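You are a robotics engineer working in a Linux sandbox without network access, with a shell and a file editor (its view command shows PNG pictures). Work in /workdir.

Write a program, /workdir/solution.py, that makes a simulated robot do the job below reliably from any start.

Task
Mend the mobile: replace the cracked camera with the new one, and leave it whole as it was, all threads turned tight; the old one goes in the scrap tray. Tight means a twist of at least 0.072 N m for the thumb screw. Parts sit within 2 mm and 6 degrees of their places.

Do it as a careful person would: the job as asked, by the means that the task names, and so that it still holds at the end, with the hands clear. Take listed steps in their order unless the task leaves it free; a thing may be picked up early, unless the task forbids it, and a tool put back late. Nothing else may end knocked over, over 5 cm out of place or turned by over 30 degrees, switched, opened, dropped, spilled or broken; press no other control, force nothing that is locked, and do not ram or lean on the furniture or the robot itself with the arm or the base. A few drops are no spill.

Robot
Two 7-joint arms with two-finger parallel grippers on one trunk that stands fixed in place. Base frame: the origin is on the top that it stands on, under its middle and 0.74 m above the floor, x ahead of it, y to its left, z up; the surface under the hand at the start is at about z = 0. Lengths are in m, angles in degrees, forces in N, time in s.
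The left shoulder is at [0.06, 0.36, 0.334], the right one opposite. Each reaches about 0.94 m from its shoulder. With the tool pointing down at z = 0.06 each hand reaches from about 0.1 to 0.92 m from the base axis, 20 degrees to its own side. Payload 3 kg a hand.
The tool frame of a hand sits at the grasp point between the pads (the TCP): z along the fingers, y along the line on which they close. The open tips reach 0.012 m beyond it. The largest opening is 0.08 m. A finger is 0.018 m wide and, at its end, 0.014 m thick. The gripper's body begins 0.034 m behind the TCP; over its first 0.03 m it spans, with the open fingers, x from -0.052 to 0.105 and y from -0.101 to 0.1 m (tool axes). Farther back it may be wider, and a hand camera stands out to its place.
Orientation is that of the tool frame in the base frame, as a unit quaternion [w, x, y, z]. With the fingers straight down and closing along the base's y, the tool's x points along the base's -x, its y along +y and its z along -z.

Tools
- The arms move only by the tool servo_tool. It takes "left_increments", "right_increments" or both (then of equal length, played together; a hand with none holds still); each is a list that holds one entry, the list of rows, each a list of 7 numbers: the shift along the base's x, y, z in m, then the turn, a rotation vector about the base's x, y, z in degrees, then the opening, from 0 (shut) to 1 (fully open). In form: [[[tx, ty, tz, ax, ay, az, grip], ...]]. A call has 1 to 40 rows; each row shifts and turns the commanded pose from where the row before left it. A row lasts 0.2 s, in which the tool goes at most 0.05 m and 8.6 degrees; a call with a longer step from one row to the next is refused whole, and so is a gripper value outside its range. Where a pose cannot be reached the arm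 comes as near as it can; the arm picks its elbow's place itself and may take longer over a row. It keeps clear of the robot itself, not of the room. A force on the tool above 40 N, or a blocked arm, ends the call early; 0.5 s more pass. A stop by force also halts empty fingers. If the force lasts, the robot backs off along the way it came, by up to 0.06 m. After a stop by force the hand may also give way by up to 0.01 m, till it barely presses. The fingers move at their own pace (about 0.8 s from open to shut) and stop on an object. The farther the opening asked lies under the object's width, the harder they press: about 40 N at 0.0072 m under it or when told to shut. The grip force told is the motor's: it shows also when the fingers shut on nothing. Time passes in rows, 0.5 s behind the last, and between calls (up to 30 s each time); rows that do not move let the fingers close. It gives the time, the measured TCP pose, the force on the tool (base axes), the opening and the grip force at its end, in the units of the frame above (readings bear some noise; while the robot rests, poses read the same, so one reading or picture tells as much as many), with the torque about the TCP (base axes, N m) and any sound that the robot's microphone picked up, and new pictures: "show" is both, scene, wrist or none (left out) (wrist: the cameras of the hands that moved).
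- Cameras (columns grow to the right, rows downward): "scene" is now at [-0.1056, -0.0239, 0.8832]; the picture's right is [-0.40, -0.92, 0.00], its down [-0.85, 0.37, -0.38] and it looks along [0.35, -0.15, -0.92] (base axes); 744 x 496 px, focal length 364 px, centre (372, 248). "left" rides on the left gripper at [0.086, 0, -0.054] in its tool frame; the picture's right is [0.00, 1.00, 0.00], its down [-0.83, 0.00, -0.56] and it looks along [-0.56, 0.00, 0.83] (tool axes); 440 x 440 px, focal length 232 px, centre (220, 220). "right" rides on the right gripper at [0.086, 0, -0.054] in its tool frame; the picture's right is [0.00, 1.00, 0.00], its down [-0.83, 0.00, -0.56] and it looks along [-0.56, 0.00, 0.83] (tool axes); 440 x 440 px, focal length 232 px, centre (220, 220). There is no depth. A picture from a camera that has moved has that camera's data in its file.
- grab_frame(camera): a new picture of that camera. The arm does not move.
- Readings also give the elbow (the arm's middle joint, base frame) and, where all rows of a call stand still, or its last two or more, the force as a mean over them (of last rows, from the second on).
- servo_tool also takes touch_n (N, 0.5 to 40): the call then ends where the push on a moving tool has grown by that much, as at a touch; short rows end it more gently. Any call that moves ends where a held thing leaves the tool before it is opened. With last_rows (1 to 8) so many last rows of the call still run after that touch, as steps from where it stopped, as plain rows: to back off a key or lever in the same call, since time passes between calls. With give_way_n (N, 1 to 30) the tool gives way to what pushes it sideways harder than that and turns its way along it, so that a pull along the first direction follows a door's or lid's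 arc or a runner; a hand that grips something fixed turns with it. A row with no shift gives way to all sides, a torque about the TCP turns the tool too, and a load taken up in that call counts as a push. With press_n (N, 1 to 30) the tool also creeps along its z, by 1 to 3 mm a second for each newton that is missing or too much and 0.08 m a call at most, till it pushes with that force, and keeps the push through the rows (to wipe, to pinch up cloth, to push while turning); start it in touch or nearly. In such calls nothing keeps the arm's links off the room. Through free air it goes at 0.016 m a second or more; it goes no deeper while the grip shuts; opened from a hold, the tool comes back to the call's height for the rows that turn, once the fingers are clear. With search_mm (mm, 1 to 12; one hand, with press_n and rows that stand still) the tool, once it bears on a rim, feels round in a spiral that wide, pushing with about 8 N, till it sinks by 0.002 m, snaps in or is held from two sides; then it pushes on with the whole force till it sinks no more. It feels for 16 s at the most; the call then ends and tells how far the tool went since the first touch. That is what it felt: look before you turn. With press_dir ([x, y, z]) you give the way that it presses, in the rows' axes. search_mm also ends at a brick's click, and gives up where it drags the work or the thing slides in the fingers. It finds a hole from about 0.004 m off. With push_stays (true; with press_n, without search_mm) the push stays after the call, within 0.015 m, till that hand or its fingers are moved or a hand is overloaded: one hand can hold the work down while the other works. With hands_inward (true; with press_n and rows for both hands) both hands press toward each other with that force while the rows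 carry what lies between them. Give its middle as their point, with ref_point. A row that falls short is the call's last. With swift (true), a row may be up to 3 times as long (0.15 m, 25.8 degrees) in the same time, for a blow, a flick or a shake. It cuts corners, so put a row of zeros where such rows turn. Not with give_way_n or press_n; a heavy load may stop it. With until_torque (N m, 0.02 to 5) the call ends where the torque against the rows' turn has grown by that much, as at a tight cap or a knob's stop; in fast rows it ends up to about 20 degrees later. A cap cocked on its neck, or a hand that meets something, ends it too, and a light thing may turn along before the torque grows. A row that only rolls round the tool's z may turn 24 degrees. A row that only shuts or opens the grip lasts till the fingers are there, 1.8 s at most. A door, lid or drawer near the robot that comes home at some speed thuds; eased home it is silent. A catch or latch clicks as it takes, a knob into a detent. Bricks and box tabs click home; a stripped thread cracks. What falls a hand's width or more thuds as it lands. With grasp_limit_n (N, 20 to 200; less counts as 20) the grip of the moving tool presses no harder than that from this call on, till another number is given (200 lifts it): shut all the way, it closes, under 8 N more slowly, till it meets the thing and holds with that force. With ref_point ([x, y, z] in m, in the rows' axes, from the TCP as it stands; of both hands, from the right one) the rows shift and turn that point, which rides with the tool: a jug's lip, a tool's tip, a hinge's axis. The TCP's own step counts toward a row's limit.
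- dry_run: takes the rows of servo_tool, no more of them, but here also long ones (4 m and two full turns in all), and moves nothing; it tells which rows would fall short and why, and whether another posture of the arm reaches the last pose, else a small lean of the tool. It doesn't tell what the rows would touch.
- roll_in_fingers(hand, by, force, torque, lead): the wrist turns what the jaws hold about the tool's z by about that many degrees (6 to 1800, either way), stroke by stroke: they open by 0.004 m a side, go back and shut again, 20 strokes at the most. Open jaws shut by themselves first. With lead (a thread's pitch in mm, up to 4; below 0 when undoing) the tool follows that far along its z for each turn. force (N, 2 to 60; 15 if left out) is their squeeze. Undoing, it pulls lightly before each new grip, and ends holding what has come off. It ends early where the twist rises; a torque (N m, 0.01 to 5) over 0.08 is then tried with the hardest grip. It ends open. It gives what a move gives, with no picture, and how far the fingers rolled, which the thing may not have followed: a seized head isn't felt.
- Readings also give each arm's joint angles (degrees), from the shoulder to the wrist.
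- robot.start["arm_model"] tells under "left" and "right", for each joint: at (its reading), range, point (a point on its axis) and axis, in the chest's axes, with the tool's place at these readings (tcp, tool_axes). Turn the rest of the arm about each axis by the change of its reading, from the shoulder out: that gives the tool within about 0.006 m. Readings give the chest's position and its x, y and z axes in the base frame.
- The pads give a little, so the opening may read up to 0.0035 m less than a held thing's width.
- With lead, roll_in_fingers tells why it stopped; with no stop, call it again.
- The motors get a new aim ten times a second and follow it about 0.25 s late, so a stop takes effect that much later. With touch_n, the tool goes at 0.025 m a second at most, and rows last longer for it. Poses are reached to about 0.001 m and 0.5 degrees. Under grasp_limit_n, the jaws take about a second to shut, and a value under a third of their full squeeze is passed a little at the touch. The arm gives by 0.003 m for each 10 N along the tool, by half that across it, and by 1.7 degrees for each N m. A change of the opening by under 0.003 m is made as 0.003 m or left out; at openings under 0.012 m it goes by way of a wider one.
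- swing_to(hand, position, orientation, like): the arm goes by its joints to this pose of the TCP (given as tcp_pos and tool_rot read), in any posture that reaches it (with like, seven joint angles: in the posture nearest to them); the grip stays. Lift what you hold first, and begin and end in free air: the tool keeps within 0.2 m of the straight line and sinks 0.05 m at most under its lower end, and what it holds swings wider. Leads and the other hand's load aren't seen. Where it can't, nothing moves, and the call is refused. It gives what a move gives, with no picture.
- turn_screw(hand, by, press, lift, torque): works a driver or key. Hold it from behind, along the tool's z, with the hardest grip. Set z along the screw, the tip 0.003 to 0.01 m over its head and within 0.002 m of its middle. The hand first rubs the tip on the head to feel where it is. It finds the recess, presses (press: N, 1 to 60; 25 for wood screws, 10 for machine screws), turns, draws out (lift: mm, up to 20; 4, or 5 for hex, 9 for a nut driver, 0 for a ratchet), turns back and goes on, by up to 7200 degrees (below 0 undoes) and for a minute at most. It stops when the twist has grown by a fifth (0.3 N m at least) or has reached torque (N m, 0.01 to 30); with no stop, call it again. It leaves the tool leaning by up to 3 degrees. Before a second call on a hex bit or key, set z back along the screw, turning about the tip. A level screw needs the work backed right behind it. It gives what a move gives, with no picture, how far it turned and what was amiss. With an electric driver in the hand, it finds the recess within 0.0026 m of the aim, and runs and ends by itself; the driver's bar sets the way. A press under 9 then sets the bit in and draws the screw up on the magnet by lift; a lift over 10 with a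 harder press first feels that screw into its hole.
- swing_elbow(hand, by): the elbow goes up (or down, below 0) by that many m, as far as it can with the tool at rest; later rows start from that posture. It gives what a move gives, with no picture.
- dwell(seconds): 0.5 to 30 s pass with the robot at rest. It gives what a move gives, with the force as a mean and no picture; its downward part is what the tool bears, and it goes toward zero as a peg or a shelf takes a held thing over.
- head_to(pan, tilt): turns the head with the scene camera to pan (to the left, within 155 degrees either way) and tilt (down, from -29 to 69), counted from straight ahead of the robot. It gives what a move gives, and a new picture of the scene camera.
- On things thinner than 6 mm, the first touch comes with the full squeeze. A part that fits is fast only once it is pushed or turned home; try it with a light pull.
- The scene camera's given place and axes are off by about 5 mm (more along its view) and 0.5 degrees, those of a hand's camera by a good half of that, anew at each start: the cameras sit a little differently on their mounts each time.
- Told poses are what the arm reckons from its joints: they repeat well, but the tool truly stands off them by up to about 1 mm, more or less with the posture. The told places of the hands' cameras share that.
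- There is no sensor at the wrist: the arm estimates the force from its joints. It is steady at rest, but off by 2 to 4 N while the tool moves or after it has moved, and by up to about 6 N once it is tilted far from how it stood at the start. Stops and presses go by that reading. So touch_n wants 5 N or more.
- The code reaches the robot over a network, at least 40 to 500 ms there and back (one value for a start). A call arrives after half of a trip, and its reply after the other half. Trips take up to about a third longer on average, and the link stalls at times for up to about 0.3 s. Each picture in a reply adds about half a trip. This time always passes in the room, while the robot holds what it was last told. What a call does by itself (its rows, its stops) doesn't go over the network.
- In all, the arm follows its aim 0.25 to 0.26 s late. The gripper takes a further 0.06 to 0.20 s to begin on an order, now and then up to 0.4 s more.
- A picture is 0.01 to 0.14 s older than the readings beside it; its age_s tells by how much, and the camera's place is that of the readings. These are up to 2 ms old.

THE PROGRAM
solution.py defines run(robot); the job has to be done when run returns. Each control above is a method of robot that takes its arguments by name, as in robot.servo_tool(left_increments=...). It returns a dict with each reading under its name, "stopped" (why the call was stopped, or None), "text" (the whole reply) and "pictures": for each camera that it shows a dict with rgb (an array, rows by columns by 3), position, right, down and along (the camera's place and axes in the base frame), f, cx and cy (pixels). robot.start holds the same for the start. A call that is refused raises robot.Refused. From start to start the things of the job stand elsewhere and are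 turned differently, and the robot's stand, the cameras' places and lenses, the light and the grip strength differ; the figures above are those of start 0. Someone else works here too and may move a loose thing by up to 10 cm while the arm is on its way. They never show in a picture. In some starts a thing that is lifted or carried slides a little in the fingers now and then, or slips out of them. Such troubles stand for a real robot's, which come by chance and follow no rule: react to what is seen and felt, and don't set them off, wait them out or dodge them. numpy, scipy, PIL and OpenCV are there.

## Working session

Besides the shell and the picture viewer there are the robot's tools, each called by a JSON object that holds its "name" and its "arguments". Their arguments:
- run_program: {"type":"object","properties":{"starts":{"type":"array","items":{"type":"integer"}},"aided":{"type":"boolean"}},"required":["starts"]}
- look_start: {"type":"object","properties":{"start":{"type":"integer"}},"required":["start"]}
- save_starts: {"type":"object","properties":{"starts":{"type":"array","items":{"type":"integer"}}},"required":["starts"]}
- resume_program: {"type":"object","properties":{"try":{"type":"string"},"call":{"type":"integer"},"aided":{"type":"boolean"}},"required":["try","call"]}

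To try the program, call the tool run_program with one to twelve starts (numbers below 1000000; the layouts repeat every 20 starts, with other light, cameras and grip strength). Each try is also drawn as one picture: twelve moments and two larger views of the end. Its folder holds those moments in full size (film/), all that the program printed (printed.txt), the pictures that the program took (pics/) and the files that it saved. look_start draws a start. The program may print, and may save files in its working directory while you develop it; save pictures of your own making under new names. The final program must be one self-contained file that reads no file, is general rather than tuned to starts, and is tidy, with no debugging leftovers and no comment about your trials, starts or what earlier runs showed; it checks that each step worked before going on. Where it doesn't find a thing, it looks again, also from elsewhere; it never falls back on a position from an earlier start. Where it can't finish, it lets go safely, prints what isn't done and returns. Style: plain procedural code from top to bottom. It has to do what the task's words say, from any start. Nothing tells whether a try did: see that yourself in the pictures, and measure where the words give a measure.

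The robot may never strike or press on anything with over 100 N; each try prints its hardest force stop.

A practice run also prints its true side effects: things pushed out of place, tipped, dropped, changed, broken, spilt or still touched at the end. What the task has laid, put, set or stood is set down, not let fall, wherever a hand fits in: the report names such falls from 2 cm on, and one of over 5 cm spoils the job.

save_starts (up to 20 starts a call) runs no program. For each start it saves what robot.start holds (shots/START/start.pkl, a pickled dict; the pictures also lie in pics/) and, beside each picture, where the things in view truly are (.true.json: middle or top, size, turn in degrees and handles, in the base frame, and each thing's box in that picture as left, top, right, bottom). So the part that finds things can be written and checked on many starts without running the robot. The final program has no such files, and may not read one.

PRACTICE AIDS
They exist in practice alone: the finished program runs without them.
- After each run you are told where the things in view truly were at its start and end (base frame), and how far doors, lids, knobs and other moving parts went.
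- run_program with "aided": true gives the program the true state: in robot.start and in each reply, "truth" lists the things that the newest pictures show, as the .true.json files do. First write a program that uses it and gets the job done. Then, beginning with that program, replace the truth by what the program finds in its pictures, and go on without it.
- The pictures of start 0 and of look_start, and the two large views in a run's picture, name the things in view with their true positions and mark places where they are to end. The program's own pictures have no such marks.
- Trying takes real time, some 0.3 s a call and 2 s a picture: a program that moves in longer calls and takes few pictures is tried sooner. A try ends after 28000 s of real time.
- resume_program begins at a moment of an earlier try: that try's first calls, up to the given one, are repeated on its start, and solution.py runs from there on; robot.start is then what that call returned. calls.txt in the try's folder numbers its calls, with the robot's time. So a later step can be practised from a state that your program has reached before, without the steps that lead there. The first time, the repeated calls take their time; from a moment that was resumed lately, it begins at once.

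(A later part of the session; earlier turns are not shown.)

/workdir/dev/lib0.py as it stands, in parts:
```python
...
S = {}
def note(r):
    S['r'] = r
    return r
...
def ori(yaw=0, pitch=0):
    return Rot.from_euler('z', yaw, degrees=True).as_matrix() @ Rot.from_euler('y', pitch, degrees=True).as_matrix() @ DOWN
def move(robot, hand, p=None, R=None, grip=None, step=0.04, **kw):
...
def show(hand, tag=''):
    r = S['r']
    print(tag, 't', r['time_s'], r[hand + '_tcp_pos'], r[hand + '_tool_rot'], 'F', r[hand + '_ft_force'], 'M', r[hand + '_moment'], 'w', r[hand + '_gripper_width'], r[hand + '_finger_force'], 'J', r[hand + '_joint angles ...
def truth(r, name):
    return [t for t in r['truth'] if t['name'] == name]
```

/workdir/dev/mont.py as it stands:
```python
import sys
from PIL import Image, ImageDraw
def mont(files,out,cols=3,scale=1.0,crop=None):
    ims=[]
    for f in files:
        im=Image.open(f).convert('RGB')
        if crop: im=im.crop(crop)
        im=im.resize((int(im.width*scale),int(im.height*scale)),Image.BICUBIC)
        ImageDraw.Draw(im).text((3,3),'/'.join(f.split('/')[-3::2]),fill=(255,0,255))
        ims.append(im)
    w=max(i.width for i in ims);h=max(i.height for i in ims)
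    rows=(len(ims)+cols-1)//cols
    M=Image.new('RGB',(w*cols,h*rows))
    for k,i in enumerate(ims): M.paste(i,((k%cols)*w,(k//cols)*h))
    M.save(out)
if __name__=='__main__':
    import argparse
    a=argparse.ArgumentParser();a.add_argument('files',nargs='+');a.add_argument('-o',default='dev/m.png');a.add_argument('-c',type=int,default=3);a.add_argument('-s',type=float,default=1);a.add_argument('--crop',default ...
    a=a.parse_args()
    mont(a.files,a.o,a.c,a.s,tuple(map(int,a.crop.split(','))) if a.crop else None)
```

{"name": "run_program", "arguments": {"starts": [0], "aided": true}}

```text
start 0: the program ran to its end; ended at 139 s after 11 calls; force stops 0; side effects: none; picture: runs/003_start0/film.png
truly, at the start (base frame, m): new camera middle [0.192, 0.036, 0.013], turned -38.0 degrees; yellow back cover middle [0.295, -0.02, 0.023], turned -90.0 degrees; thumb screw middle [0.295, 0.036, 0.032], turned -90.0 degrees; thumb screw middle [0.295, -0.075, 0.032], turned -90.0 degrees; scrap top [0.253, -0.256, 0.01], turned 31.0 degrees; rugged mobile leaflet middle [0.58, -0.008, 0.133], turned -90.0 degrees; scrap tray middle [0.253, -0.256, 0.017], turned 31.0 degrees; teal work mat middle [0.31, -0.02, 0.008], turned -90.0 degrees; rugged mobile middle [0.295, -0.02, 0.018], turned -90.0 degrees
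truly, at the end (base frame, m): new camera middle [0.192, 0.036, 0.013], turned -38.0 degrees; yellow back cover middle [0.295, -0.02, 0.023], turned -89.0 degrees; thumb screw middle [0.294, 0.035, 0.036], turned 142.0 degrees; scrap top [0.253, -0.256, 0.01], turned 31.0 degrees; rugged mobile middle [0.295, -0.02, 0.018], turned -89.0 degrees; teal work mat middle [0.31, -0.02, 0.008], turned -90.0 degrees; rugged mobile leaflet middle [0.58, -0.008, 0.133], turned -90.0 degrees; scrap tray middle [0.253, -0.256, 0.017], turned 31.0 degrees
 0.017], 'yaw': 142.0, 'tilt': 0, 'foot_top_z': [0.026, 0.043]}, {'name': 'thumb screw', 'centre': [0.296, -0.076, 0.032], 'size': [0.015, 0.015, 0.017], 'yaw': -90.0, 'tilt': 0, 'foot_top_z': [0.024, 0.041]}]
time_s: 135.8
left_tcp_pos: [0.5218, 0.1384, 0.3267]
left_tool_rot: [0.0, -0.002, 1.0, 0.0]
left_ft_force: [0.1, -0.3, -0.3]
left_moment: [0.0, 0.08, 0.03]
left_gripper_width: 0.0801
left_finger_force: 0.2
left_joint angles: [19.3, -5.6, 6.2, 125.9, 0.7, 59.7, 25.2]
left_elbow: [0.105, 0.3351, 0.6572]
right_tcp_pos: [0.2942, 0.035, 0.0568]
right_tool_rot: [-0.001, 0.569, 0.823, 0.004]
right_ft_force: [-0.5, 0.9, -0.3]
right_moment: [-0.02, -0.27, 0.04]
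right_gripper_width: 0.0
right_finger_force: 30.9
right_joint angles: [-6.2, 38.4, 57.1, 139.0, -64.0, 35.3, -187.5]
right_elbow: [0.298, -0.3159, 0.554]
chest position: [0.0, -0.0001, 0.3341]
chest axes: [[1.0, 0.0, 0.0], [0.0, 1.0, 0.0], [0.0, 0.0, 1.0]]
head pan, tilt: [-23.7, 67.6]
fingers rolled: -720.0
strokes: 5
stopped: the grip shut on nothing
[{'name': 'thumb screw', 'centre': [0.294, 0.035, 0.036], 'size': [0.015, 0.015, 0.017], 'yaw': 142.0, 'tilt': 0, 'foot_top_z': [0.027, 0.044]}, {'name': 'thumb screw', 'centre': [0.295, -0.076, 0.032], 'size': [0.015, 0.015, 0.017], 'yaw': -89.0, 'tilt': 0, 'foot_top_z': [0.024, 0.041]}]
time_s: 138.5
left_tcp_pos: [0.5218, 0.1384, 0.3267]
left_tool_rot: [0.0, -0.002, 1.0, 0.0]
left_ft_force: [0.1, -0.4, -0.3]
left_mean force: [0.08, -0.31, -0.25]
left_moment: [0.01, 0.07, 0.02]
left_gripper_width: 0.0801
left_finger_force: 0.0
left_joint angles: [19.3, -5.6, 6.2, 125.9, 0.7, 59.7, 25.2]
left_elbow: [0.105, 0.3351, 0.6572]
right_tcp_pos: [0.2942, 0.035, 0.0568]
right_tool_rot: [-0.001, 0.569, 0.823, 0.004]
right_ft_force: [-0.6, 0.8, -0.3]
right_mean force: [-0.56, 0.84, -0.21]
right_moment: [-0.02, -0.27, 0.04]
right_gripper_width: 0.0
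right_finger_force: 30.8
right_joint angles: [-6.2, 38.4, 57.1, 139.0, -64.0, 35.3, -187.5]
right_elbow: [0.298, -0.3159, 0.554]
chest position: [0.0, -0.0001, 0.3341]
chest axes: [[1.0, 0.0, 0.0], [0.0, 1.0, 0.0], [0.0, 0.0, 1.0]]
head pan, tilt: [-23.7, 67.6]
fingers rolled: 0.0
strokes: 0
stopped: the jaws are shut, and hold nothing
[{'name': 'thumb screw', 'centre': [0.294, 0.035, 0.036], 'size': [0.015, 0.015, 0.017], 'yaw': 142.0, 'tilt': 0, 'foot_top_z': [0.027, 0.044]}, {'name': 'thumb screw', 'centre': [0.295, -0.076, 0.032], 'size': [0.015, 0.015, 0.017], 'yaw': -89.0, 'tilt': 0, 'foot_top_z': [0.024, 0.041]}]
```

```bash
cd /workdir; grep -v -E '^left_|^chest|^head|elbow' runs/003_start0/printed.txt | cut -c1-300; ls runs/003_start0/pics; python3 dev/mont.py $(ls runs/003_start0/pics/*right.png | tail -n +2) -c 3 -s 1.6 --crop 70,180,370,420
```

```text
 t 1.7 [0.3592, -0.1997, 0.2493] [0.002, -0.001, 1.0, -0.002] F [1.1, -0.5, 0.4] M [0.25, 0.16, 0.28] w 0.0318 0.1 J [13.6, -32.0, 15.9, 162.0, 10.6, 49.3, 20.1] None
 t 4.0 [0.2955, 0.0361, 0.0702] [-0.003, 0.002, 1.0, 0.0] F [-0.2, -1.7, 1.3] M [0.31, 0.06, -0.04] w 0.0318 0.0 J [27.5, 19.3, 27.6, 143.3, -24.1, 21.3, 76.6] None
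 t 5.5 [0.2952, 0.0358, 0.046] [0.001, 0.001, 1.0, 0.0] F [0.5, -0.8, 1.2] M [0.27, 0.0, -0.1] w 0.0318 0.1 J [31.5, 23.2, 22.8, 142.2, -29.2, 18.3, 80.6] None
[{'name': 'thumb screw', 'centre': [0.295, 0.036, 0.032], 'size': [0.015, 0.015, 0.017], 'yaw': -90.0, 'tilt': 0, 'foot_top_z': [0.024, 0.041]}, {'name': 'thumb screw', 'centre': [0.295, -0.075, 0.032], 'size': [0.015, 0.015, 0.017], 'yaw': -90.0, 'tilt': 0, 'foot_top_z': [0.024, 0.041]}]
time_s: 16.5
right_tcp_pos: [0.2948, 0.0348, 0.0505]
right_tool_rot: [0.0, 0.573, 0.82, 0.003]
right_ft_force: [-0.4, -0.9, -3.9]
right_moment: [0.14, 0.06, 0.12]
right_gripper_width: 0.0143
right_finger_force: 19.7
right_joint angles: [-10.4, 45.1, 61.0, 137.8, -70.8, 40.9, -183.7]
fingers rolled: -290.0
strokes: 2
stopped: it has come off its thread and is still held
[{'name': 'thumb screw', 'centre': [0.295, 0.035, 0.037], 'size': [0.015, 0.015, 0.017], 'yaw': 140.0, 'tilt': 2, 'foot_top_z': [0.029, 0.046]}, {'name': 'thumb screw', 'centre': [0.296, -0.076, 0.033], 'size': [0.015, 0.015, 0.017], 'yaw': -89.0, 'tilt': 2, 'foot_top_z': [0.024, 0.042]}]
time_s: 77.4
right_tcp_pos: [0.2952, 0.035, 0.0532]
right_tool_rot: [0.001, 0.57, 0.822, 0.001]
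right_ft_force: [-0.2, -0.1, 0.1]
right_mean force: [-0.12, -0.18, 0.07]
right_moment: [0.13, -0.12, 0.25]
right_gripper_width: 0.0241
right_finger_force: 0.1
right_joint angles: [-7.1, 40.5, 57.9, 138.3, -66.0, 37.1, -186.4]
fingers rolled: -720.0
strokes: 5
[{'name': 'thumb screw', 'centre': [0.295, 0.035, 0.034], 'size': [0.015, 0.015, 0.017], 'yaw': 142.0, 'tilt': 0, 'foot_top_z': [0.026, 0.043]}, {'name': 'thumb screw', 'centre': [0.296, -0.076, 0.032], 'size': [0.015, 0.015, 0.017], 'yaw': -90.0, 'tilt': 0, 'foot_top_z': [0.024, 0.041]}]
time_s: 135.8
right_tcp_pos: [0.2942, 0.035, 0.0568]
right_tool_rot: [-0.001, 0.569, 0.823, 0.004]
right_ft_force: [-0.5, 0.9, -0.3]
right_moment: [-0.02, -0.27, 0.04]
right_gripper_width: 0.0
right_finger_force: 30.9
right_joint angles: [-6.2, 38.4, 57.1, 139.0, -64.0, 35.3, -187.5]
fingers rolled: -720.0
strokes: 5
stopped: the grip shut on nothing
[{'name': 'thumb screw', 'centre': [0.294, 0.035, 0.036], 'size': [0.015, 0.015, 0.017], 'yaw': 142.0, 'tilt': 0, 'foot_top_z': [0.027, 0.044]}, {'name': 'thumb screw', 'centre': [0.295, -0.076, 0.032], 'size': [0.015, 0.015, 0.017], 'yaw': -89.0, 'tilt': 0, 'foot_top_z': [0.024, 0.041]}]
time_s: 138.5
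right_tcp_pos: [0.2942, 0.035, 0.0568]
right_tool_rot: [-0.001, 0.569, 0.823, 0.004]
right_ft_force: [-0.6, 0.8, -0.3]
right_mean force: [-0.56, 0.84, -0.21]
right_moment: [-0.02, -0.27, 0.04]
right_gripper_width: 0.0
right_finger_force: 30.8
right_joint angles: [-6.2, 38.4, 57.1, 139.0, -64.0, 35.3, -187.5]
fingers rolled: 0.0
strokes: 0
stopped: the jaws are shut, and hold nothing
[{'name': 'thumb screw', 'centre': [0.294, 0.035, 0.036], 'size': [0.015, 0.015, 0.017], 'yaw': 142.0, 'tilt': 0, 'foot_top_z': [0.027, 0.044]}, {'name': 'thumb screw', 'centre': [0.295, -0.076, 0.032], 'size': [0.015, 0.015, 0.017], 'yaw': -89.0, 'tilt': 0, 'foot_top_z': [0.024, 0.041]}]
000_left.json
000_left.png
000_right.json
000_right.png
000_scene.json
000_scene.png
002_right.json
002_right.png
003_right.json
003_right.png
007_right.json
007_right.png
010_right.json
010_right.png
013_right.json
013_right.png
015_right.json
015_right.png
```

View /workdir/dev/m.png

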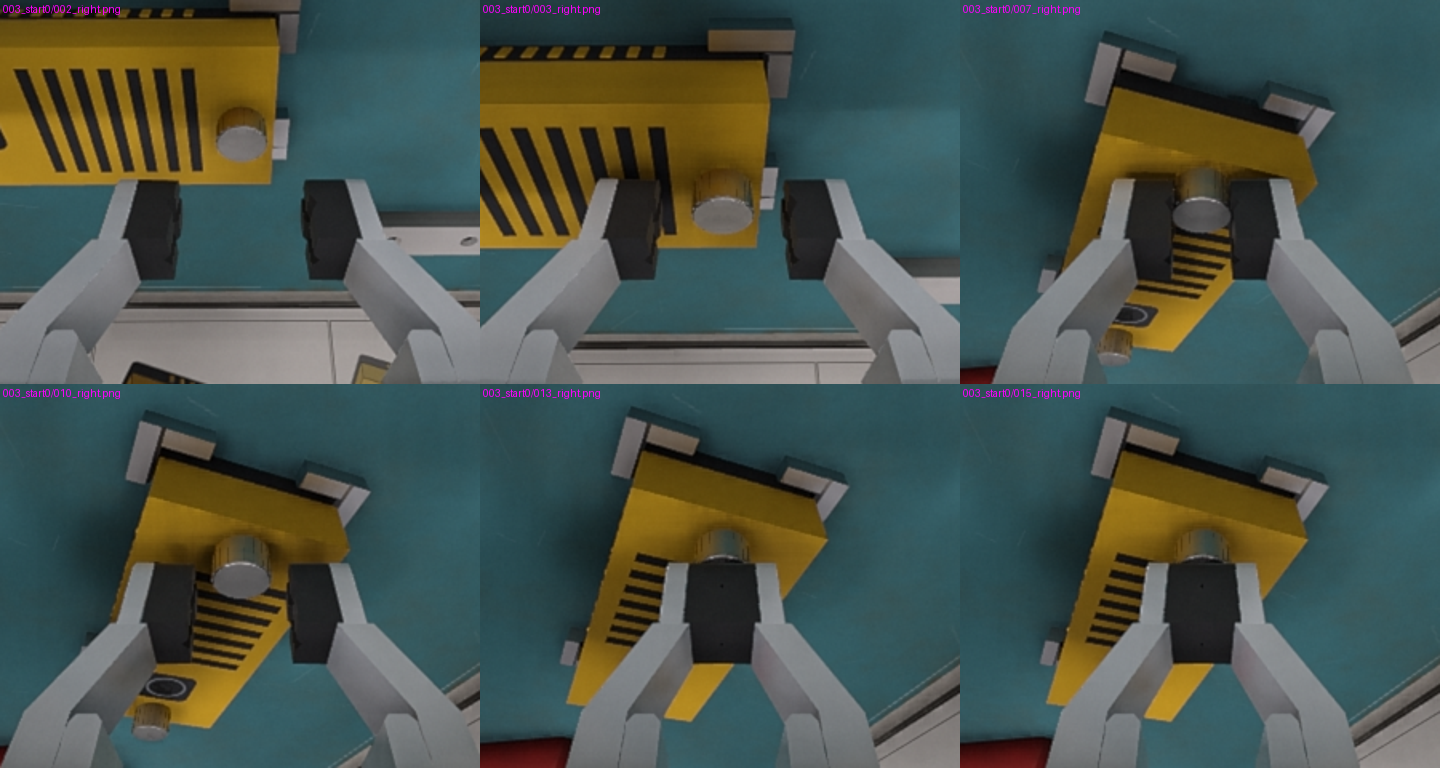

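View /workdir/runs/003_start0/film.png

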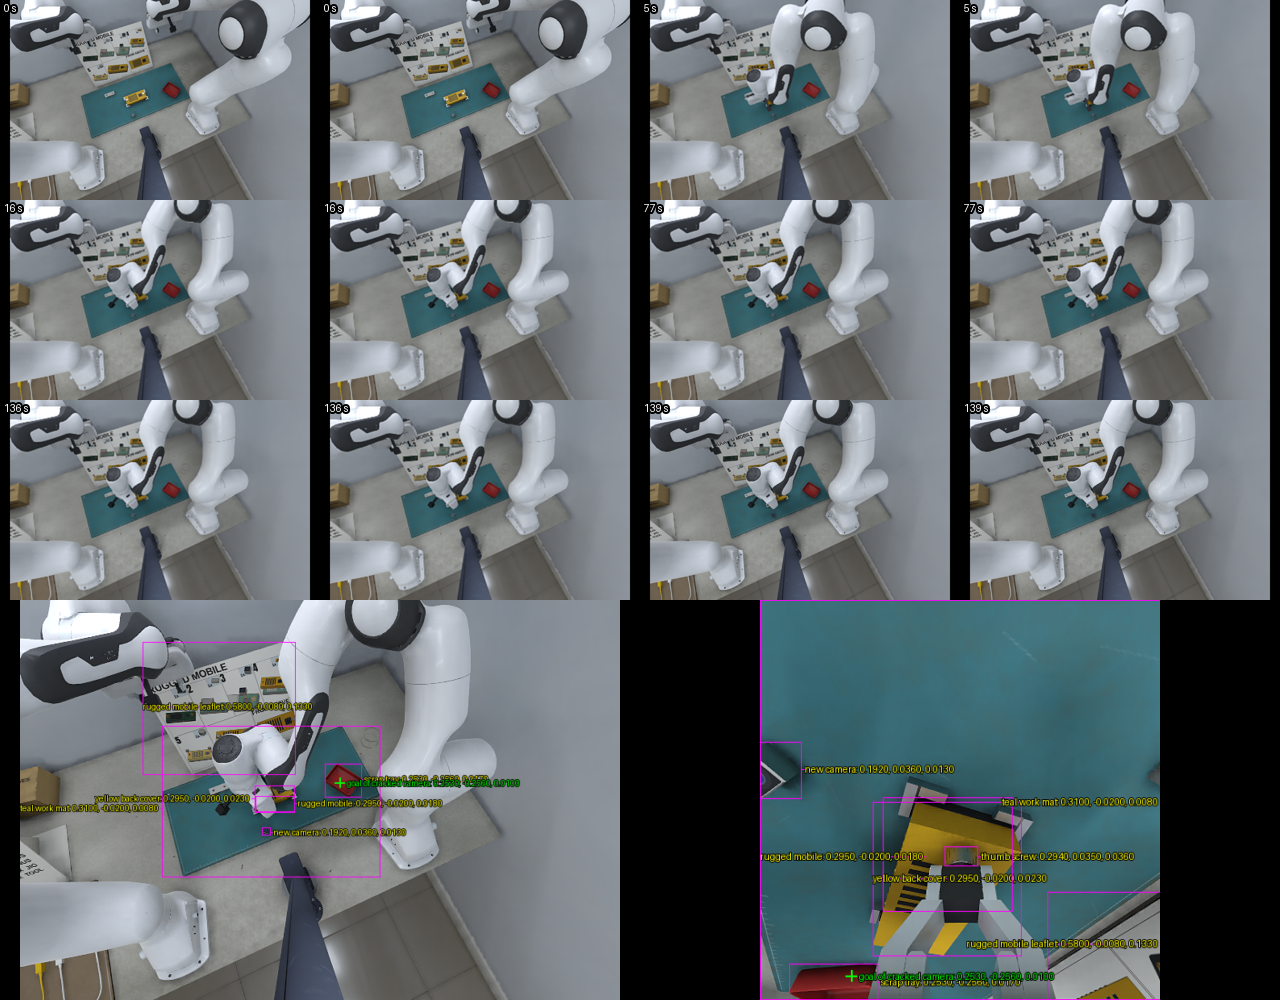

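```bash
cd /workdir; python3 - <<'EOF'
from PIL import Image
L=[('runs/003_start0/pics/002_right.png',(110,280,330,400)),('runs/003_start0/pics/013_right.png',(110,280,330,400)),('runs/002_start0/pics/006_right.png',(0,270,220,440)),('runs/002_start0/pics/012_right.png',(220,270,440,440))]
M=Image.new('RGB',(1540,1020))
for k,(n,b) in enumerate(L):
    im=Image.open(n).crop(b); s=3.5
    im=im.resize((int(im.width*s),int(im.height*s)),Image.BICUBIC).point(lambda v:min(255,int(255*(v/200)**0.6)))
    M.paste(im,((k%2)*770,(k//2)*420))
M.save('dev/m.png')
EOF
cat dev/lib0.py > solution.py; cat >> solution.py <<'EOF'
def rows(robot,h,rw,tag='',**kw):
    r=note(robot.servo_tool(**{h+'_increments':[[list(map(float,x)) for x in rw]]},**kw))
    show(h,tag)
    S[h]=rw[-1][6]
    return r
def scr(robot,h):
    r=robot.grab_frame(camera=h); print('   ',[(t['centre'],t['yaw'],t['tilt'],t['foot_top_z']) for t in truth(r,'thumb screw')+truth(r,'yellow back cover')])
def run(robot):
    note(robot.start)
    h='right'
    move(robot,h,[0.36,-0.2,0.25],ori(),grip=0.3)
    r=move(robot,h,[0.295,0.036,0.07],ori(-45))
    for k in range(3): rows(robot,h,[[0,0,0,0,0,0,0.3]],'zero')
    for k in range(4): rows(robot,h,[[0.0003,0,0,0,0,0,0.3]],'x+.3')
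    for k in range(4): rows(robot,h,[[-0.0003,0,0,0,0,0,0.3]],'x-.3')
    r=move(robot,h,[0.295,0.036,0.0455],ori(-45),step=0.01)
    rows(robot,h,[[0,0,0,0,0,2,0.3]],'free+2')
    rows(robot,h,[[0,0,0,0,0,2,0.3]],'free+2')
    rows(robot,h,[[0,0,0,0,0,0,0.0]]*2,'shut',grasp_limit_n=30)
    scr(robot,h)
    for k in range(12):
        rows(robot,h,[[0,0,0,0,0,3,0.0]],'turn+3')
        if k%2: scr(robot,h)
    rows(robot,h,[[0,0,0,0,0,0,0.3]]*2,'open')
    scr(robot,h)
    move(robot,h,[0.295,0.036,0.0455],ori(-45))
    for k in range(8):
        rw=[[0,0,0,0,0,0,0.0]]+[[0,0,0.0007/16,0,0,22.5,0.0]]*8
        rows(robot,h,rw,'stroke')
        rw=[[0,0,0,0,0,0,0.3]]+[[0,0,0,0,0,-22.5,0.3]]*8
        rows(robot,h,rw,'back')
        scr(robot,h)
EOF
```

```text
(no output)
```

{"name": "run_program", "arguments": {"starts": [0], "aided": true}}

```text
start 0: the program ran to its end; ended at 87 s after 63 calls; force stops 0; side effects: none; picture: runs/004_start0/film.png
truly, at the start (base frame, m): new camera middle [0.192, 0.036, 0.013], turned -38.0 degrees; yellow back cover middle [0.295, -0.02, 0.023], turned -90.0 degrees; thumb screw middle [0.295, 0.036, 0.032], turned -90.0 degrees; thumb screw middle [0.295, -0.075, 0.032], turned -90.0 degrees; scrap top [0.253, -0.256, 0.01], turned 31.0 degrees; rugged mobile leaflet middle [0.58, -0.008, 0.133], turned -90.0 degrees; scrap tray middle [0.253, -0.256, 0.017], turned 31.0 degrees; teal work mat middle [0.31, -0.02, 0.008], turned -90.0 degrees; rugged mobile middle [0.295, -0.02, 0.018], turned -90.0 degrees
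truly, at the end (base frame, m): new camera middle [0.192, 0.036, 0.013], turned -38.0 degrees; yellow back cover middle [0.295, -0.019, 0.023], turned -90.0 degrees; thumb screw middle [0.295, 0.036, 0.035], turned -61.0 degrees; thumb screw middle [0.295, -0.075, 0.032], turned -90.0 degrees; scrap top [0.253, -0.256, 0.01], turned 31.0 degrees; rugged mobile middle [0.295, -0.019, 0.018], turned -90.0 degrees; teal work mat middle [0.31, -0.02, 0.008], turned -90.0 degrees; rugged mobile leaflet middle [0.58, -0.008, 0.133], turned -90.0 degrees; scrap tray middle [0.253, -0.256, 0.017], turned 31.0 degrees
4, 0.0462] [-0.001, 0.925, -0.38, -0.003] F [0.8, 0.6, -1.2] M [-0.09, 0.1, -0.1] w 0.014 22.9 J [19.3, 26.2, 33.3, 141.1, -40.4, 21.3, -47.0] None
back t 62.0 [0.2957, 0.0359, 0.0459] [0.0, 0.388, 0.922, 0.0] F [-1.0, -0.4, 0.2] M [0.01, 0.06, 0.05] w 0.0238 0.0 J [58.3, 20.8, 0.8, 143.5, -0.8, 15.8, 105.4] None
    [([0.295, 0.036, 0.034], -62.0, 0, [0.025, 0.042]), ([0.296, -0.075, 0.032], -90.0, 0, [0.024, 0.041]), ([0.296, -0.02, 0.023], -90.0, 0, [0.015, 0.032])]
stroke t 65.4 [0.2953, 0.0363, 0.0462] [0.001, 0.925, -0.379, -0.002] F [1.3, -0.3, -0.5] M [0.16, -0.14, 0.08] w 0.014 29.4 J [18.7, 26.5, 33.9, 140.8, -40.9, 21.9, -46.8] None
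back t 68.1 [0.2953, 0.0363, 0.046] [0.0, 0.385, 0.923, 0.0] F [1.3, -0.4, 0.0] M [-0.06, -0.02, -0.15] w 0.0241 0.0 J [59.6, 20.8, -0.2, 143.4, 0.2, 15.8, 104.4] None
    [([0.295, 0.036, 0.034], 119.0, 0, [0.026, 0.043]), ([0.296, -0.075, 0.032], -90.0, 0, [0.024, 0.041]), ([0.296, -0.02, 0.023], -90.0, 0, [0.015, 0.032])]
stroke t 71.5 [0.295, 0.0365, 0.0461] [0.0, 0.924, -0.382, -0.001] F [0.9, -1.1, -1.2] M [0.13, 0.06, -0.09] w 0.014 28.5 J [18.4, 26.6, 34.2, 140.8, -41.6, 22.1, -45.9] None
back t 74.3 [0.2955, 0.0362, 0.046] [0.002, 0.384, 0.923, 0.001] F [1.1, -1.1, -0.9] M [0.32, 0.04, -0.06] w 0.0241 0.0 J [59.2, 20.8, 0.0, 143.5, -0.8, 15.6, 105.1] None
    [([0.295, 0.036, 0.035], -61.0, 0, [0.026, 0.043]), ([0.296, -0.075, 0.032], -90.0, 0, [0.024, 0.041]), ([0.296, -0.02, 0.023], -90.0, 0, [0.015, 0.032])]
stroke t 77.9 [0.2954, 0.036, 0.0465] [0.001, 0.926, -0.379, -0.002] F [-0.7, -3.0, -0.7] M [0.01, -0.07, -0.27] w 0.014 28.6 J [18.9, 26.3, 33.7, 140.9, -40.5, 21.9, -47.2] None
back t 80.8 [0.2957, 0.0362, 0.0464] [0.0, 0.388, 0.922, 0.001] F [0.8, -0.8, -0.3] M [0.13, 0.18, -0.03] w 0.0241 0.0 J [58.3, 20.7, 0.8, 143.5, -1.1, 15.6, 105.6] None
    [([0.296, 0.035, 0.035], 119.0, 0, [0.026, 0.043]), ([0.295, -0.076, 0.032], -90.0, 0, [0.024, 0.041]), ([0.295, -0.02, 0.023], -90.0, 0, [0.015, 0.032])]
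stroke t 84.2 [0.2953, 0.0366, 0.0464] [0.001, 0.925, -0.381, -0.002] F [0.3, -2.0, -0.4] M [0.27, -0.02, -0.01] w 0.014 28.1 J [18.6, 26.5, 34.0, 140.8, -40.9, 22.0, -46.6] None
back t 87.0 [0.2955, 0.0364, 0.0462] [0.0, 0.386, 0.923, 0.001] F [-0.1, -1.0, -0.8] M [0.05, 0.06, 0.02] w 0.0241 0.1 J [59.3, 20.8, 0.0, 143.5, 0.1, 15.7, 104.6] None
    [([0.295, 0.036, 0.035], -61.0, 0, [0.027, 0.044]), ([0.295, -0.075, 0.032], -90.0, 0, [0.024, 0.041]), ([0.295, -0.019, 0.023], -90.0, 0, [0.015, 0.032])]
```

View /workdir/dev/m.png

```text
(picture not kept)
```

```bash
cd /workdir; cat runs/004_start0/printed.txt | cut -c1-220
```

```text
 t 1.7 [0.3593, -0.2001, 0.2501] [0.001, 0.0, 1.0, -0.002] F [1.1, -0.2, 0.3] M [0.19, 0.16, 0.26] w 0.0245 0.1 J [13.5, -32.1, 15.8, 162.0, 10.7, 49.6, 20.0] None
 t 4.0 [0.2956, 0.0358, 0.0699] [-0.001, 0.385, 0.923, -0.002] F [-0.5, -1.3, 0.7] M [0.2, 0.01, 0.02] w 0.0245 0.0 J [34.0, 18.3, 21.9, 143.7, -19.4, 20.5, 118.4] None
zero t 5.0 [0.2958, 0.0359, 0.0701] [0.0, 0.383, 0.924, 0.001] F [-0.2, -1.5, 0.5] M [0.25, 0.04, 0.04] w 0.0245 0.0 J [34.0, 18.2, 21.8, 143.8, -19.6, 20.2, 118.4] None
zero t 6.0 [0.2958, 0.0359, 0.0701] [0.0, 0.383, 0.924, 0.001] F [-0.2, -1.3, 0.4] M [0.24, 0.03, 0.04] w 0.0245 0.0 J [34.0, 18.3, 21.8, 143.8, -19.6, 20.2, 118.4] None
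zero t 6.9 [0.2958, 0.0359, 0.0701] [0.0, 0.383, 0.924, 0.001] F [-0.3, -1.4, 0.3] M [0.25, 0.04, 0.04] w 0.0245 0.0 J [34.0, 18.3, 21.8, 143.8, -19.6, 20.2, 118.4] None
x+.3 t 7.8 [0.2958, 0.0359, 0.0701] [0.0, 0.383, 0.924, 0.001] F [-0.3, -1.3, 0.5] M [0.24, 0.04, 0.03] w 0.0245 0.1 J [34.0, 18.3, 21.8, 143.8, -19.6, 20.2, 118.4] None
x+.3 t 8.8 [0.2958, 0.0358, 0.0701] [0.0, 0.383, 0.924, 0.001] F [-0.2, -1.4, 0.6] M [0.26, -0.07, 0.08] w 0.0245 0.0 J [36.1, 18.0, 20.0, 143.9, -17.8, 20.0, 117.2] None
x+.3 t 9.8 [0.2974, 0.036, 0.0699] [0.0, 0.383, 0.924, 0.001] F [-0.2, -1.4, 0.9] M [0.19, 0.04, 0.09] w 0.0245 0.1 J [38.9, 17.8, 17.5, 143.8, -15.5, 19.8, 115.3] None
x+.3 t 10.8 [0.2973, 0.036, 0.0699] [0.0, 0.383, 0.924, 0.001] F [-0.1, -1.3, 0.9] M [0.18, 0.06, 0.1] w 0.0245 0.1 J [38.9, 17.8, 17.5, 143.8, -15.6, 19.8, 115.4] None
x-.3 t 11.7 [0.2965, 0.0362, 0.0699] [0.0, 0.383, 0.924, 0.001] F [-0.2, -1.1, 1.0] M [0.24, 0.04, 0.11] w 0.0245 0.1 J [41.8, 17.5, 15.1, 143.9, -13.4, 19.5, 113.9] None
x-.3 t 12.7 [0.2967, 0.036, 0.0699] [0.0, 0.383, 0.924, 0.001] F [-0.1, -0.6, 1.0] M [0.24, 0.09, -0.01] w 0.0245 0.1 J [44.4, 17.3, 12.8, 144.0, -11.2, 19.3, 112.3] None
x-.3 t 13.7 [0.2965, 0.0361, 0.0699] [0.0, 0.383, 0.924, 0.001] F [0.1, -0.7, 1.0] M [0.25, 0.1, -0.01] w 0.0245 0.1 J [44.5, 17.3, 12.7, 144.0, -11.2, 19.3, 112.4] None
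x-.3 t 14.6 [0.296, 0.0356, 0.0698] [-0.001, 0.383, 0.924, 0.0] F [-0.2, -0.9, 0.7] M [0.41, 0.09, 0.09] w 0.0245 0.0 J [47.8, 17.0, 9.9, 144.2, -8.5, 19.1, 110.5] None
 t 16.0 [0.2953, 0.0357, 0.0451] [-0.001, 0.383, 0.924, 0.0] F [-0.9, -0.6, 1.0] M [0.03, -0.06, 0.22] w 0.0245 0.1 J [53.5, 21.0, 4.6, 143.5, -5.9, 15.6, 108.6] None
free+2 t 16.9 [0.2951, 0.0358, 0.0453] [-0.001, 0.368, 0.93, 0.001] F [-1.0, -0.5, 1.1] M [0.02, -0.08, 0.14] w 0.0245 0.0 J [53.2, 20.9, 5.0, 143.5, -6.4, 15.6, 107.1] None
free+2 t 17.9 [0.2951, 0.0357, 0.0452] [-0.001, 0.352, 0.936, 0.001] F [-1.1, -0.4, 0.9] M [-0.16, -0.21, 0.1] w 0.0245 0.2 J [52.7, 21.0, 5.3, 143.5, -6.8, 15.6, 105.4] None
shut t 19.6 [0.2952, 0.0357, 0.0451] [-0.001, 0.352, 0.936, 0.0] F [-0.8, -0.1, 0.9] M [-0.18, -0.19, 0.09] w 0.0136 27.6 J [52.7, 21.0, 5.3, 143.5, -6.8, 15.7, 105.5] None
    [([0.295, 0.036, 0.032], -90.0, 0, [0.024, 0.041]), ([0.295, -0.075, 0.032], -90.0, 0, [0.024, 0.041]), ([0.295, -0.02, 0.023], -90.0, 0, [0.015, 0.032])]
turn+3 t 21.0 [0.2952, 0.0357, 0.0452] [-0.001, 0.326, 0.945, 0.0] F [-1.3, -0.6, 0.6] M [-0.13, -0.09, 0.1] w 0.0136 27.7 J [52.0, 21.0, 5.9, 143.5, -7.5, 15.7, 102.8] None
turn+3 t 22.0 [0.2952, 0.0357, 0.0452] [-0.001, 0.301, 0.954, 0.0] F [-1.5, -1.3, 1.4] M [0.06, -0.15, 0.19] w 0.014 28.5 J [51.3, 21.0, 6.4, 143.5, -8.3, 15.8, 100.2] None
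    [([0.295, 0.036, 0.032], -87.0, 0, [0.024, 0.041]), ([0.295, -0.075, 0.032], -90.0, 0, [0.024, 0.041]), ([0.295, -0.02, 0.023], -90.0, 0, [0.015, 0.032])]
turn+3 t 23.3 [0.2951, 0.0357, 0.0452] [-0.001, 0.275, 0.962, 0.0] F [-0.6, -0.5, 1.8] M [0.07, -0.05, 0.02] w 0.014 29.0 J [50.6, 21.1, 7.0, 143.4, -9.0, 15.8, 97.7] None
turn+3 t 24.2 [0.2951, 0.0356, 0.0452] [0.0, 0.253, 0.967, 0.003] F [-1.6, 0.6, 2.3] M [0.06, 0.0, -0.26] w 0.014 29.0 J [50.0, 21.1, 7.5, 143.6, -9.6, 15.3, 95.5] None
    [([0.295, 0.036, 0.032], -82.0, 0, [0.024, 0.041]), ([0.295, -0.075, 0.032], -90.0, 0, [0.024, 0.041]), ([0.295, -0.02, 0.023], -90.0, 0, [0.015, 0.032])]
turn+3 t 25.6 [0.295, 0.0357, 0.0452] [0.0, 0.227, 0.974, 0.003] F [-1.0, 0.8, 1.6] M [-0.1, 0.06, -0.07] w 0.014 28.6 J [49.4, 21.1, 8.0, 143.6, -10.3, 15.4, 93.0] None
turn+3 t 26.5 [0.2945, 0.0361, 0.0453] [0.0, 0.203, 0.979, 0.003] F [-1.1, 0.5, 0.8] M [0.06, 0.23, -0.27] w 0.014 28.7 J [48.7, 21.2, 8.6, 143.5, -11.0, 15.5, 90.6] None
    [([0.294, 0.036, 0.032], -81.0, 0, [0.024, 0.041]), ([0.296, -0.075, 0.032], -89.0, 0, [0.024, 0.041]), ([0.295, -0.02, 0.023], -89.0, 0, [0.015, 0.032])]
turn+3 t 27.9 [0.2945, 0.0361, 0.0453] [0.0, 0.175, 0.985, 0.003] F [-2.1, 1.1, 0.7] M [-0.02, -0.17, -0.24] w 0.014 28.7 J [48.0, 21.2, 9.2, 143.5, -11.7, 15.6, 87.9] None
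turn+3 t 28.9 [0.2945, 0.0361, 0.0453] [0.0, 0.15, 0.989, 0.003] F [-0.8, 0.5, 0.8] M [0.07, -0.25, -0.33] w 0.014 28.9 J [47.3, 21.3, 9.7, 143.5, -12.4, 15.7, 85.6] None
    [([0.294, 0.036, 0.032], -76.0, 0, [0.024, 0.041]), ([0.296, -0.075, 0.032], -89.0, 0, [0.024, 0.041]), ([0.295, -0.02, 0.023], -89.0, 0, [0.015, 0.032])]
turn+3 t 30.2 [0.2945, 0.0361, 0.0453] [-0.001, 0.124, 0.992, 0.003] F [-1.0, 0.4, 0.9] M [0.17, -0.08, -0.12] w 0.014 28.6 J [46.6, 21.3, 10.3, 143.4, -13.1, 15.8, 83.1] None
turn+3 t 31.1 [0.2945, 0.0362, 0.0453] [-0.001, 0.096, 0.995, 0.002] F [-1.3, 0.2, 0.5] M [0.24, -0.14, -0.08] w 0.014 28.5 J [45.9, 21.4, 10.9, 143.4, -13.8, 15.9, 80.3] None
    [([0.294, 0.036, 0.032], -69.0, 0, [0.024, 0.041]), ([0.296, -0.075, 0.032], -89.0, 0, [0.024, 0.041]), ([0.295, -0.02, 0.023], -89.0, 0, [0.015, 0.032])]
turn+3 t 32.5 [0.2945, 0.0362, 0.0453] [-0.001, 0.072, 0.997, 0.002] F [-0.6, -0.6, 0.6] M [0.3, 0.05, 0.06] w 0.014 28.7 J [45.3, 21.4, 11.4, 143.3, -14.4, 15.9, 78.0] None
turn+3 t 33.5 [0.2945, 0.0362, 0.0453] [-0.001, 0.044, 0.999, 0.002] F [-0.8, -0.6, -0.1] M [0.17, -0.12, 0.05] w 0.014 28.6 J [44.6, 21.5, 12.0, 143.3, -15.1, 16.0, 75.4] None
    [([0.294, 0.036, 0.032], -63.0, 0, [0.024, 0.041]), ([0.296, -0.075, 0.032], -89.0, 0, [0.024, 0.041]), ([0.295, -0.02, 0.023], -89.0, 0, [0.015, 0.032])]
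open t 35.2 [0.2945, 0.0362, 0.0452] [-0.001, 0.044, 0.999, 0.002] F [-0.8, -0.5, -0.3] M [0.16, -0.11, 0.06] w 0.0241 0.0 J [44.6, 21.5, 11.9, 143.3, -15.1, 16.0, 75.4] None
    [([0.294, 0.036, 0.032], -63.0, 0, [0.024, 0.041]), ([0.296, -0.075, 0.032], -89.0, 0, [0.024, 0.041]), ([0.295, -0.02, 0.023], -89.0, 0, [0.015, 0.032])]
 t 37.4 [0.2954, 0.0359, 0.0465] [0.002, 0.383, 0.924, 0.002] F [-1.2, 0.6, -0.5] M [-0.03, -0.15, 0.02] w 0.0241 0.1 J [57.0, 20.7, 1.8, 143.7, -2.8, 15.4, 106.5] None
stroke t 40.3 [0.2952, 0.0364, 0.0465] [0.0, 0.925, -0.381, 0.001] F [-2.0, -1.8, 2.0] M [0.12, -0.21, -0.05] w 0.0136 28.5 J [18.0, 26.7, 34.6, 140.7, -42.4, 22.3, -45.4] None
back t 43.3 [0.2954, 0.0367, 0.0458] [0.002, 0.384, 0.924, -0.001] F [0.2, -0.2, -1.4] M [0.17, 0.03, -0.04] w 0.0238 0.1 J [58.6, 20.8, 0.6, 143.4, -1.5, 15.8, 105.7] None
    [([0.296, 0.035, 0.033], 117.0, 0, [0.024, 0.041]), ([0.296, -0.076, 0.032], -90.0, 0, [0.024, 0.041]), ([0.296, -0.02, 0.023], -90.0, 0, [0.015, 0.032])]
stroke t 46.6 [0.2956, 0.0363, 0.046] [0.0, 0.925, -0.381, -0.001] F [0.0, 0.1, -0.9] M [0.28, 0.14, 0.14] w 0.0136 30.5 J [18.8, 26.4, 33.8, 140.8, -41.2, 21.9, -46.4] None
back t 49.4 [0.2953, 0.0368, 0.0461] [0.002, 0.386, 0.922, 0.0] F [-0.6, 0.1, 0.1] M [0.0, -0.19, 0.05] w 0.0238 0.0 J [59.8, 20.7, -0.4, 143.5, -0.1, 15.7, 105.0] None
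    [([0.295, 0.036, 0.033], -63.0, 0, [0.025, 0.042]), ([0.296, -0.075, 0.032], -90.0, 0, [0.024, 0.041]), ([0.296, -0.019, 0.023], -90.0, 0, [0.015, 0.032])]
stroke t 53.0 [0.2951, 0.0368, 0.0462] [-0.001, 0.925, -0.381, -0.002] F [0.4, -1.2, 0.8] M [0.31, 0.08, 0.14] w 0.0136 28.3 J [18.3, 26.5, 34.3, 140.8, -41.5, 21.9, -46.2] None
back t 55.9 [0.2957, 0.0364, 0.0461] [0.0, 0.387, 0.922, 0.002] F [0.6, 0.7, -0.2] M [-0.12, 0.0, 0.0] w 0.0238 0.0 J [59.0, 20.7, 0.3, 143.6, -0.1, 15.5, 104.8] None
    [([0.296, 0.036, 0.034], 118.0, 0, [0.025, 0.042]), ([0.296, -0.075, 0.032], -90.0, 0, [0.024, 0.041]), ([0.296, -0.02, 0.023], -90.0, 0, [0.015, 0.032])]
stroke t 59.2 [0.2952, 0.0364, 0.0462] [-0.001, 0.925, -0.38, -0.003] F [0.8, 0.6, -1.2] M [-0.09, 0.1, -0.1] w 0.014 22.9 J [19.3, 26.2, 33.3, 141.1, -40.4, 21.3, -47.0] None
back t 62.0 [0.2957, 0.0359, 0.0459] [0.0, 0.388, 0.922, 0.0] F [-1.0, -0.4, 0.2] M [0.01, 0.06, 0.05] w 0.0238 0.0 J [58.3, 20.8, 0.8, 143.5, -0.8, 15.8, 105.4] None
    [([0.295, 0.036, 0.034], -62.0, 0, [0.025, 0.042]), ([0.296, -0.075, 0.032], -90.0, 0, [0.024, 0.041]), ([0.296, -0.02, 0.023], -90.0, 0, [0.015, 0.032])]
stroke t 65.4 [0.2953, 0.0363, 0.0462] [0.001, 0.925, -0.379, -0.002] F [1.3, -0.3, -0.5] M [0.16, -0.14, 0.08] w 0.014 29.4 J [18.7, 26.5, 33.9, 140.8, -40.9, 21.9, -46.8] None
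back t 68.1 [0.2953, 0.0363, 0.046] [0.0, 0.385, 0.923, 0.0] F [1.3, -0.4, 0.0] M [-0.06, -0.02, -0.15] w 0.0241 0.0 J [59.6, 20.8, -0.2, 143.4, 0.2, 15.8, 104.4] None
    [([0.295, 0.036, 0.034], 119.0, 0, [0.026, 0.043]), ([0.296, -0.075, 0.032], -90.0, 0, [0.024, 0.041]), ([0.296, -0.02, 0.023], -90.0, 0, [0.015, 0.032])]
stroke t 71.5 [0.295, 0.0365, 0.0461] [0.0, 0.924, -0.382, -0.001] F [0.9, -1.1, -1.2] M [0.13, 0.06, -0.09] w 0.014 28.5 J [18.4, 26.6, 34.2, 140.8, -41.6, 22.1, -45.9] None
back t 74.3 [0.2955, 0.0362, 0.046] [0.002, 0.384, 0.923, 0.001] F [1.1, -1.1, -0.9] M [0.32, 0.04, -0.06] w 0.0241 0.0 J [59.2, 20.8, 0.0, 143.5, -0.8, 15.6, 105.1] None
    [([0.295, 0.036, 0.035], -61.0, 0, [0.026, 0.043]), ([0.296, -0.075, 0.032], -90.0, 0, [0.024, 0.041]), ([0.296, -0.02, 0.023], -90.0, 0, [0.015, 0.032])]
stroke t 77.9 [0.2954, 0.036, 0.0465] [0.001, 0.926, -0.379, -0.002] F [-0.7, -3.0, -0.7] M [0.01, -0.07, -0.27] w 0.014 28.6 J [18.9, 26.3, 33.7, 140.9, -40.5, 21.9, -47.2] None
back t 80.8 [0.2957, 0.0362, 0.0464] [0.0, 0.388, 0.922, 0.001] F [0.8, -0.8, -0.3] M [0.13, 0.18, -0.03] w 0.0241 0.0 J [58.3, 20.7, 0.8, 143.5, -1.1, 15.6, 105.6] None
    [([0.296, 0.035, 0.035], 119.0, 0, [0.026, 0.043]), ([0.295, -0.076, 0.032], -90.0, 0, [0.024, 0.041]), ([0.295, -0.02, 0.023], -90.0, 0, [0.015, 0.032])]
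stroke t 84.2 [0.2953, 0.0366, 0.0464] [0.001, 0.925, -0.381, -0.002] F [0.3, -2.0, -0.4] M [0.27, -0.02, -0.01] w 0.014 28.1 J [18.6, 26.5, 34.0, 140.8, -40.9, 22.0, -46.6] None
back t 87.0 [0.2955, 0.0364, 0.0462] [0.0, 0.386, 0.923, 0.001] F [-0.1, -1.0, -0.8] M [0.05, 0.06, 0.02] w 0.0241 0.1 J [59.3, 20.8, 0.0, 143.5, 0.1, 15.7, 104.6] None
    [([0.295, 0.036, 0.035], -61.0, 0, [0.027, 0.044]), ([0.295, -0.075, 0.032], -90.0, 0, [0.024, 0.041]), ([0.295, -0.019, 0.023], -90.0, 0, [0.015, 0.032])]
```

```bash
cd /workdir; cat >> dev/lib0.py <<'EOF'
def rows(robot,h,rw,tag='',quiet=False,**kw):
    r=note(robot.servo_tool(**{h+'_increments':[[list(map(float,x)) for x in rw]]},**kw))
    if not quiet: show(h,tag)
    for l in r['text'].split('\n'):
        if not l.startswith(('left','right','time','chest','head')): print('    >>',l)
    S[h]=rw[-1][6]
    return r
def scr(robot,h,names=('thumb screw','yellow back cover')):
    r=robot.grab_frame(camera=h); print('   ',[(t['name'][:5],t.get('centre'),t['yaw'],t.get('tilt'),t.get('foot_top_z')) for t in r['truth'] if t['name'] in names])
def mz(robot,h,n=4):
    v=[note(robot.dwell(seconds=0.5))[h+'_moment'][2] for k in range(n)]
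    return v
EOF
cat dev/lib0.py > solution.py; cat >> solution.py <<'EOF'
def run(robot):
    note(robot.start)
    h='right'
    move(robot,h,[0.36,-0.2,0.25],ori(),grip=0.3)
    r=move(robot,h,[0.295,0.036,0.07],ori(0))
    r=move(robot,h,[0.295,0.036,0.0455],ori(0),step=0.01)
    rows(robot,h,[[0,0,0,0,0,0,0.0]]+[[0,0,0,0,0,10,0.0]]*6+[[0,0,0,0,0,0,0.3]],'loosen',grasp_limit_n=30)
    scr(robot,h)
    for F,n in ((20,6),(20,3),(20,3),(25,3),(30,3),(40,3),(60,3),(100,3),(200,6)):
        rows(robot,h,[[0,0,0,0,0,0,0.0]]+[[0,0,0,0,0,-15,0.0]]*n,'tighten %d'%F,grasp_limit_n=F)
        a=mz(robot,h)
        rows(robot,h,[[0,0,0,0,0,0,0.3]],'open',quiet=True)
        b=mz(robot,h)
        print('   twist',a,b,round(np.mean(a)-np.mean(b),3))
        scr(robot,h)
        rows(robot,h,[[0,0,0,0,0,15,0.3]]*n,'back',quiet=True)
EOF
```

```text
(no output)
```

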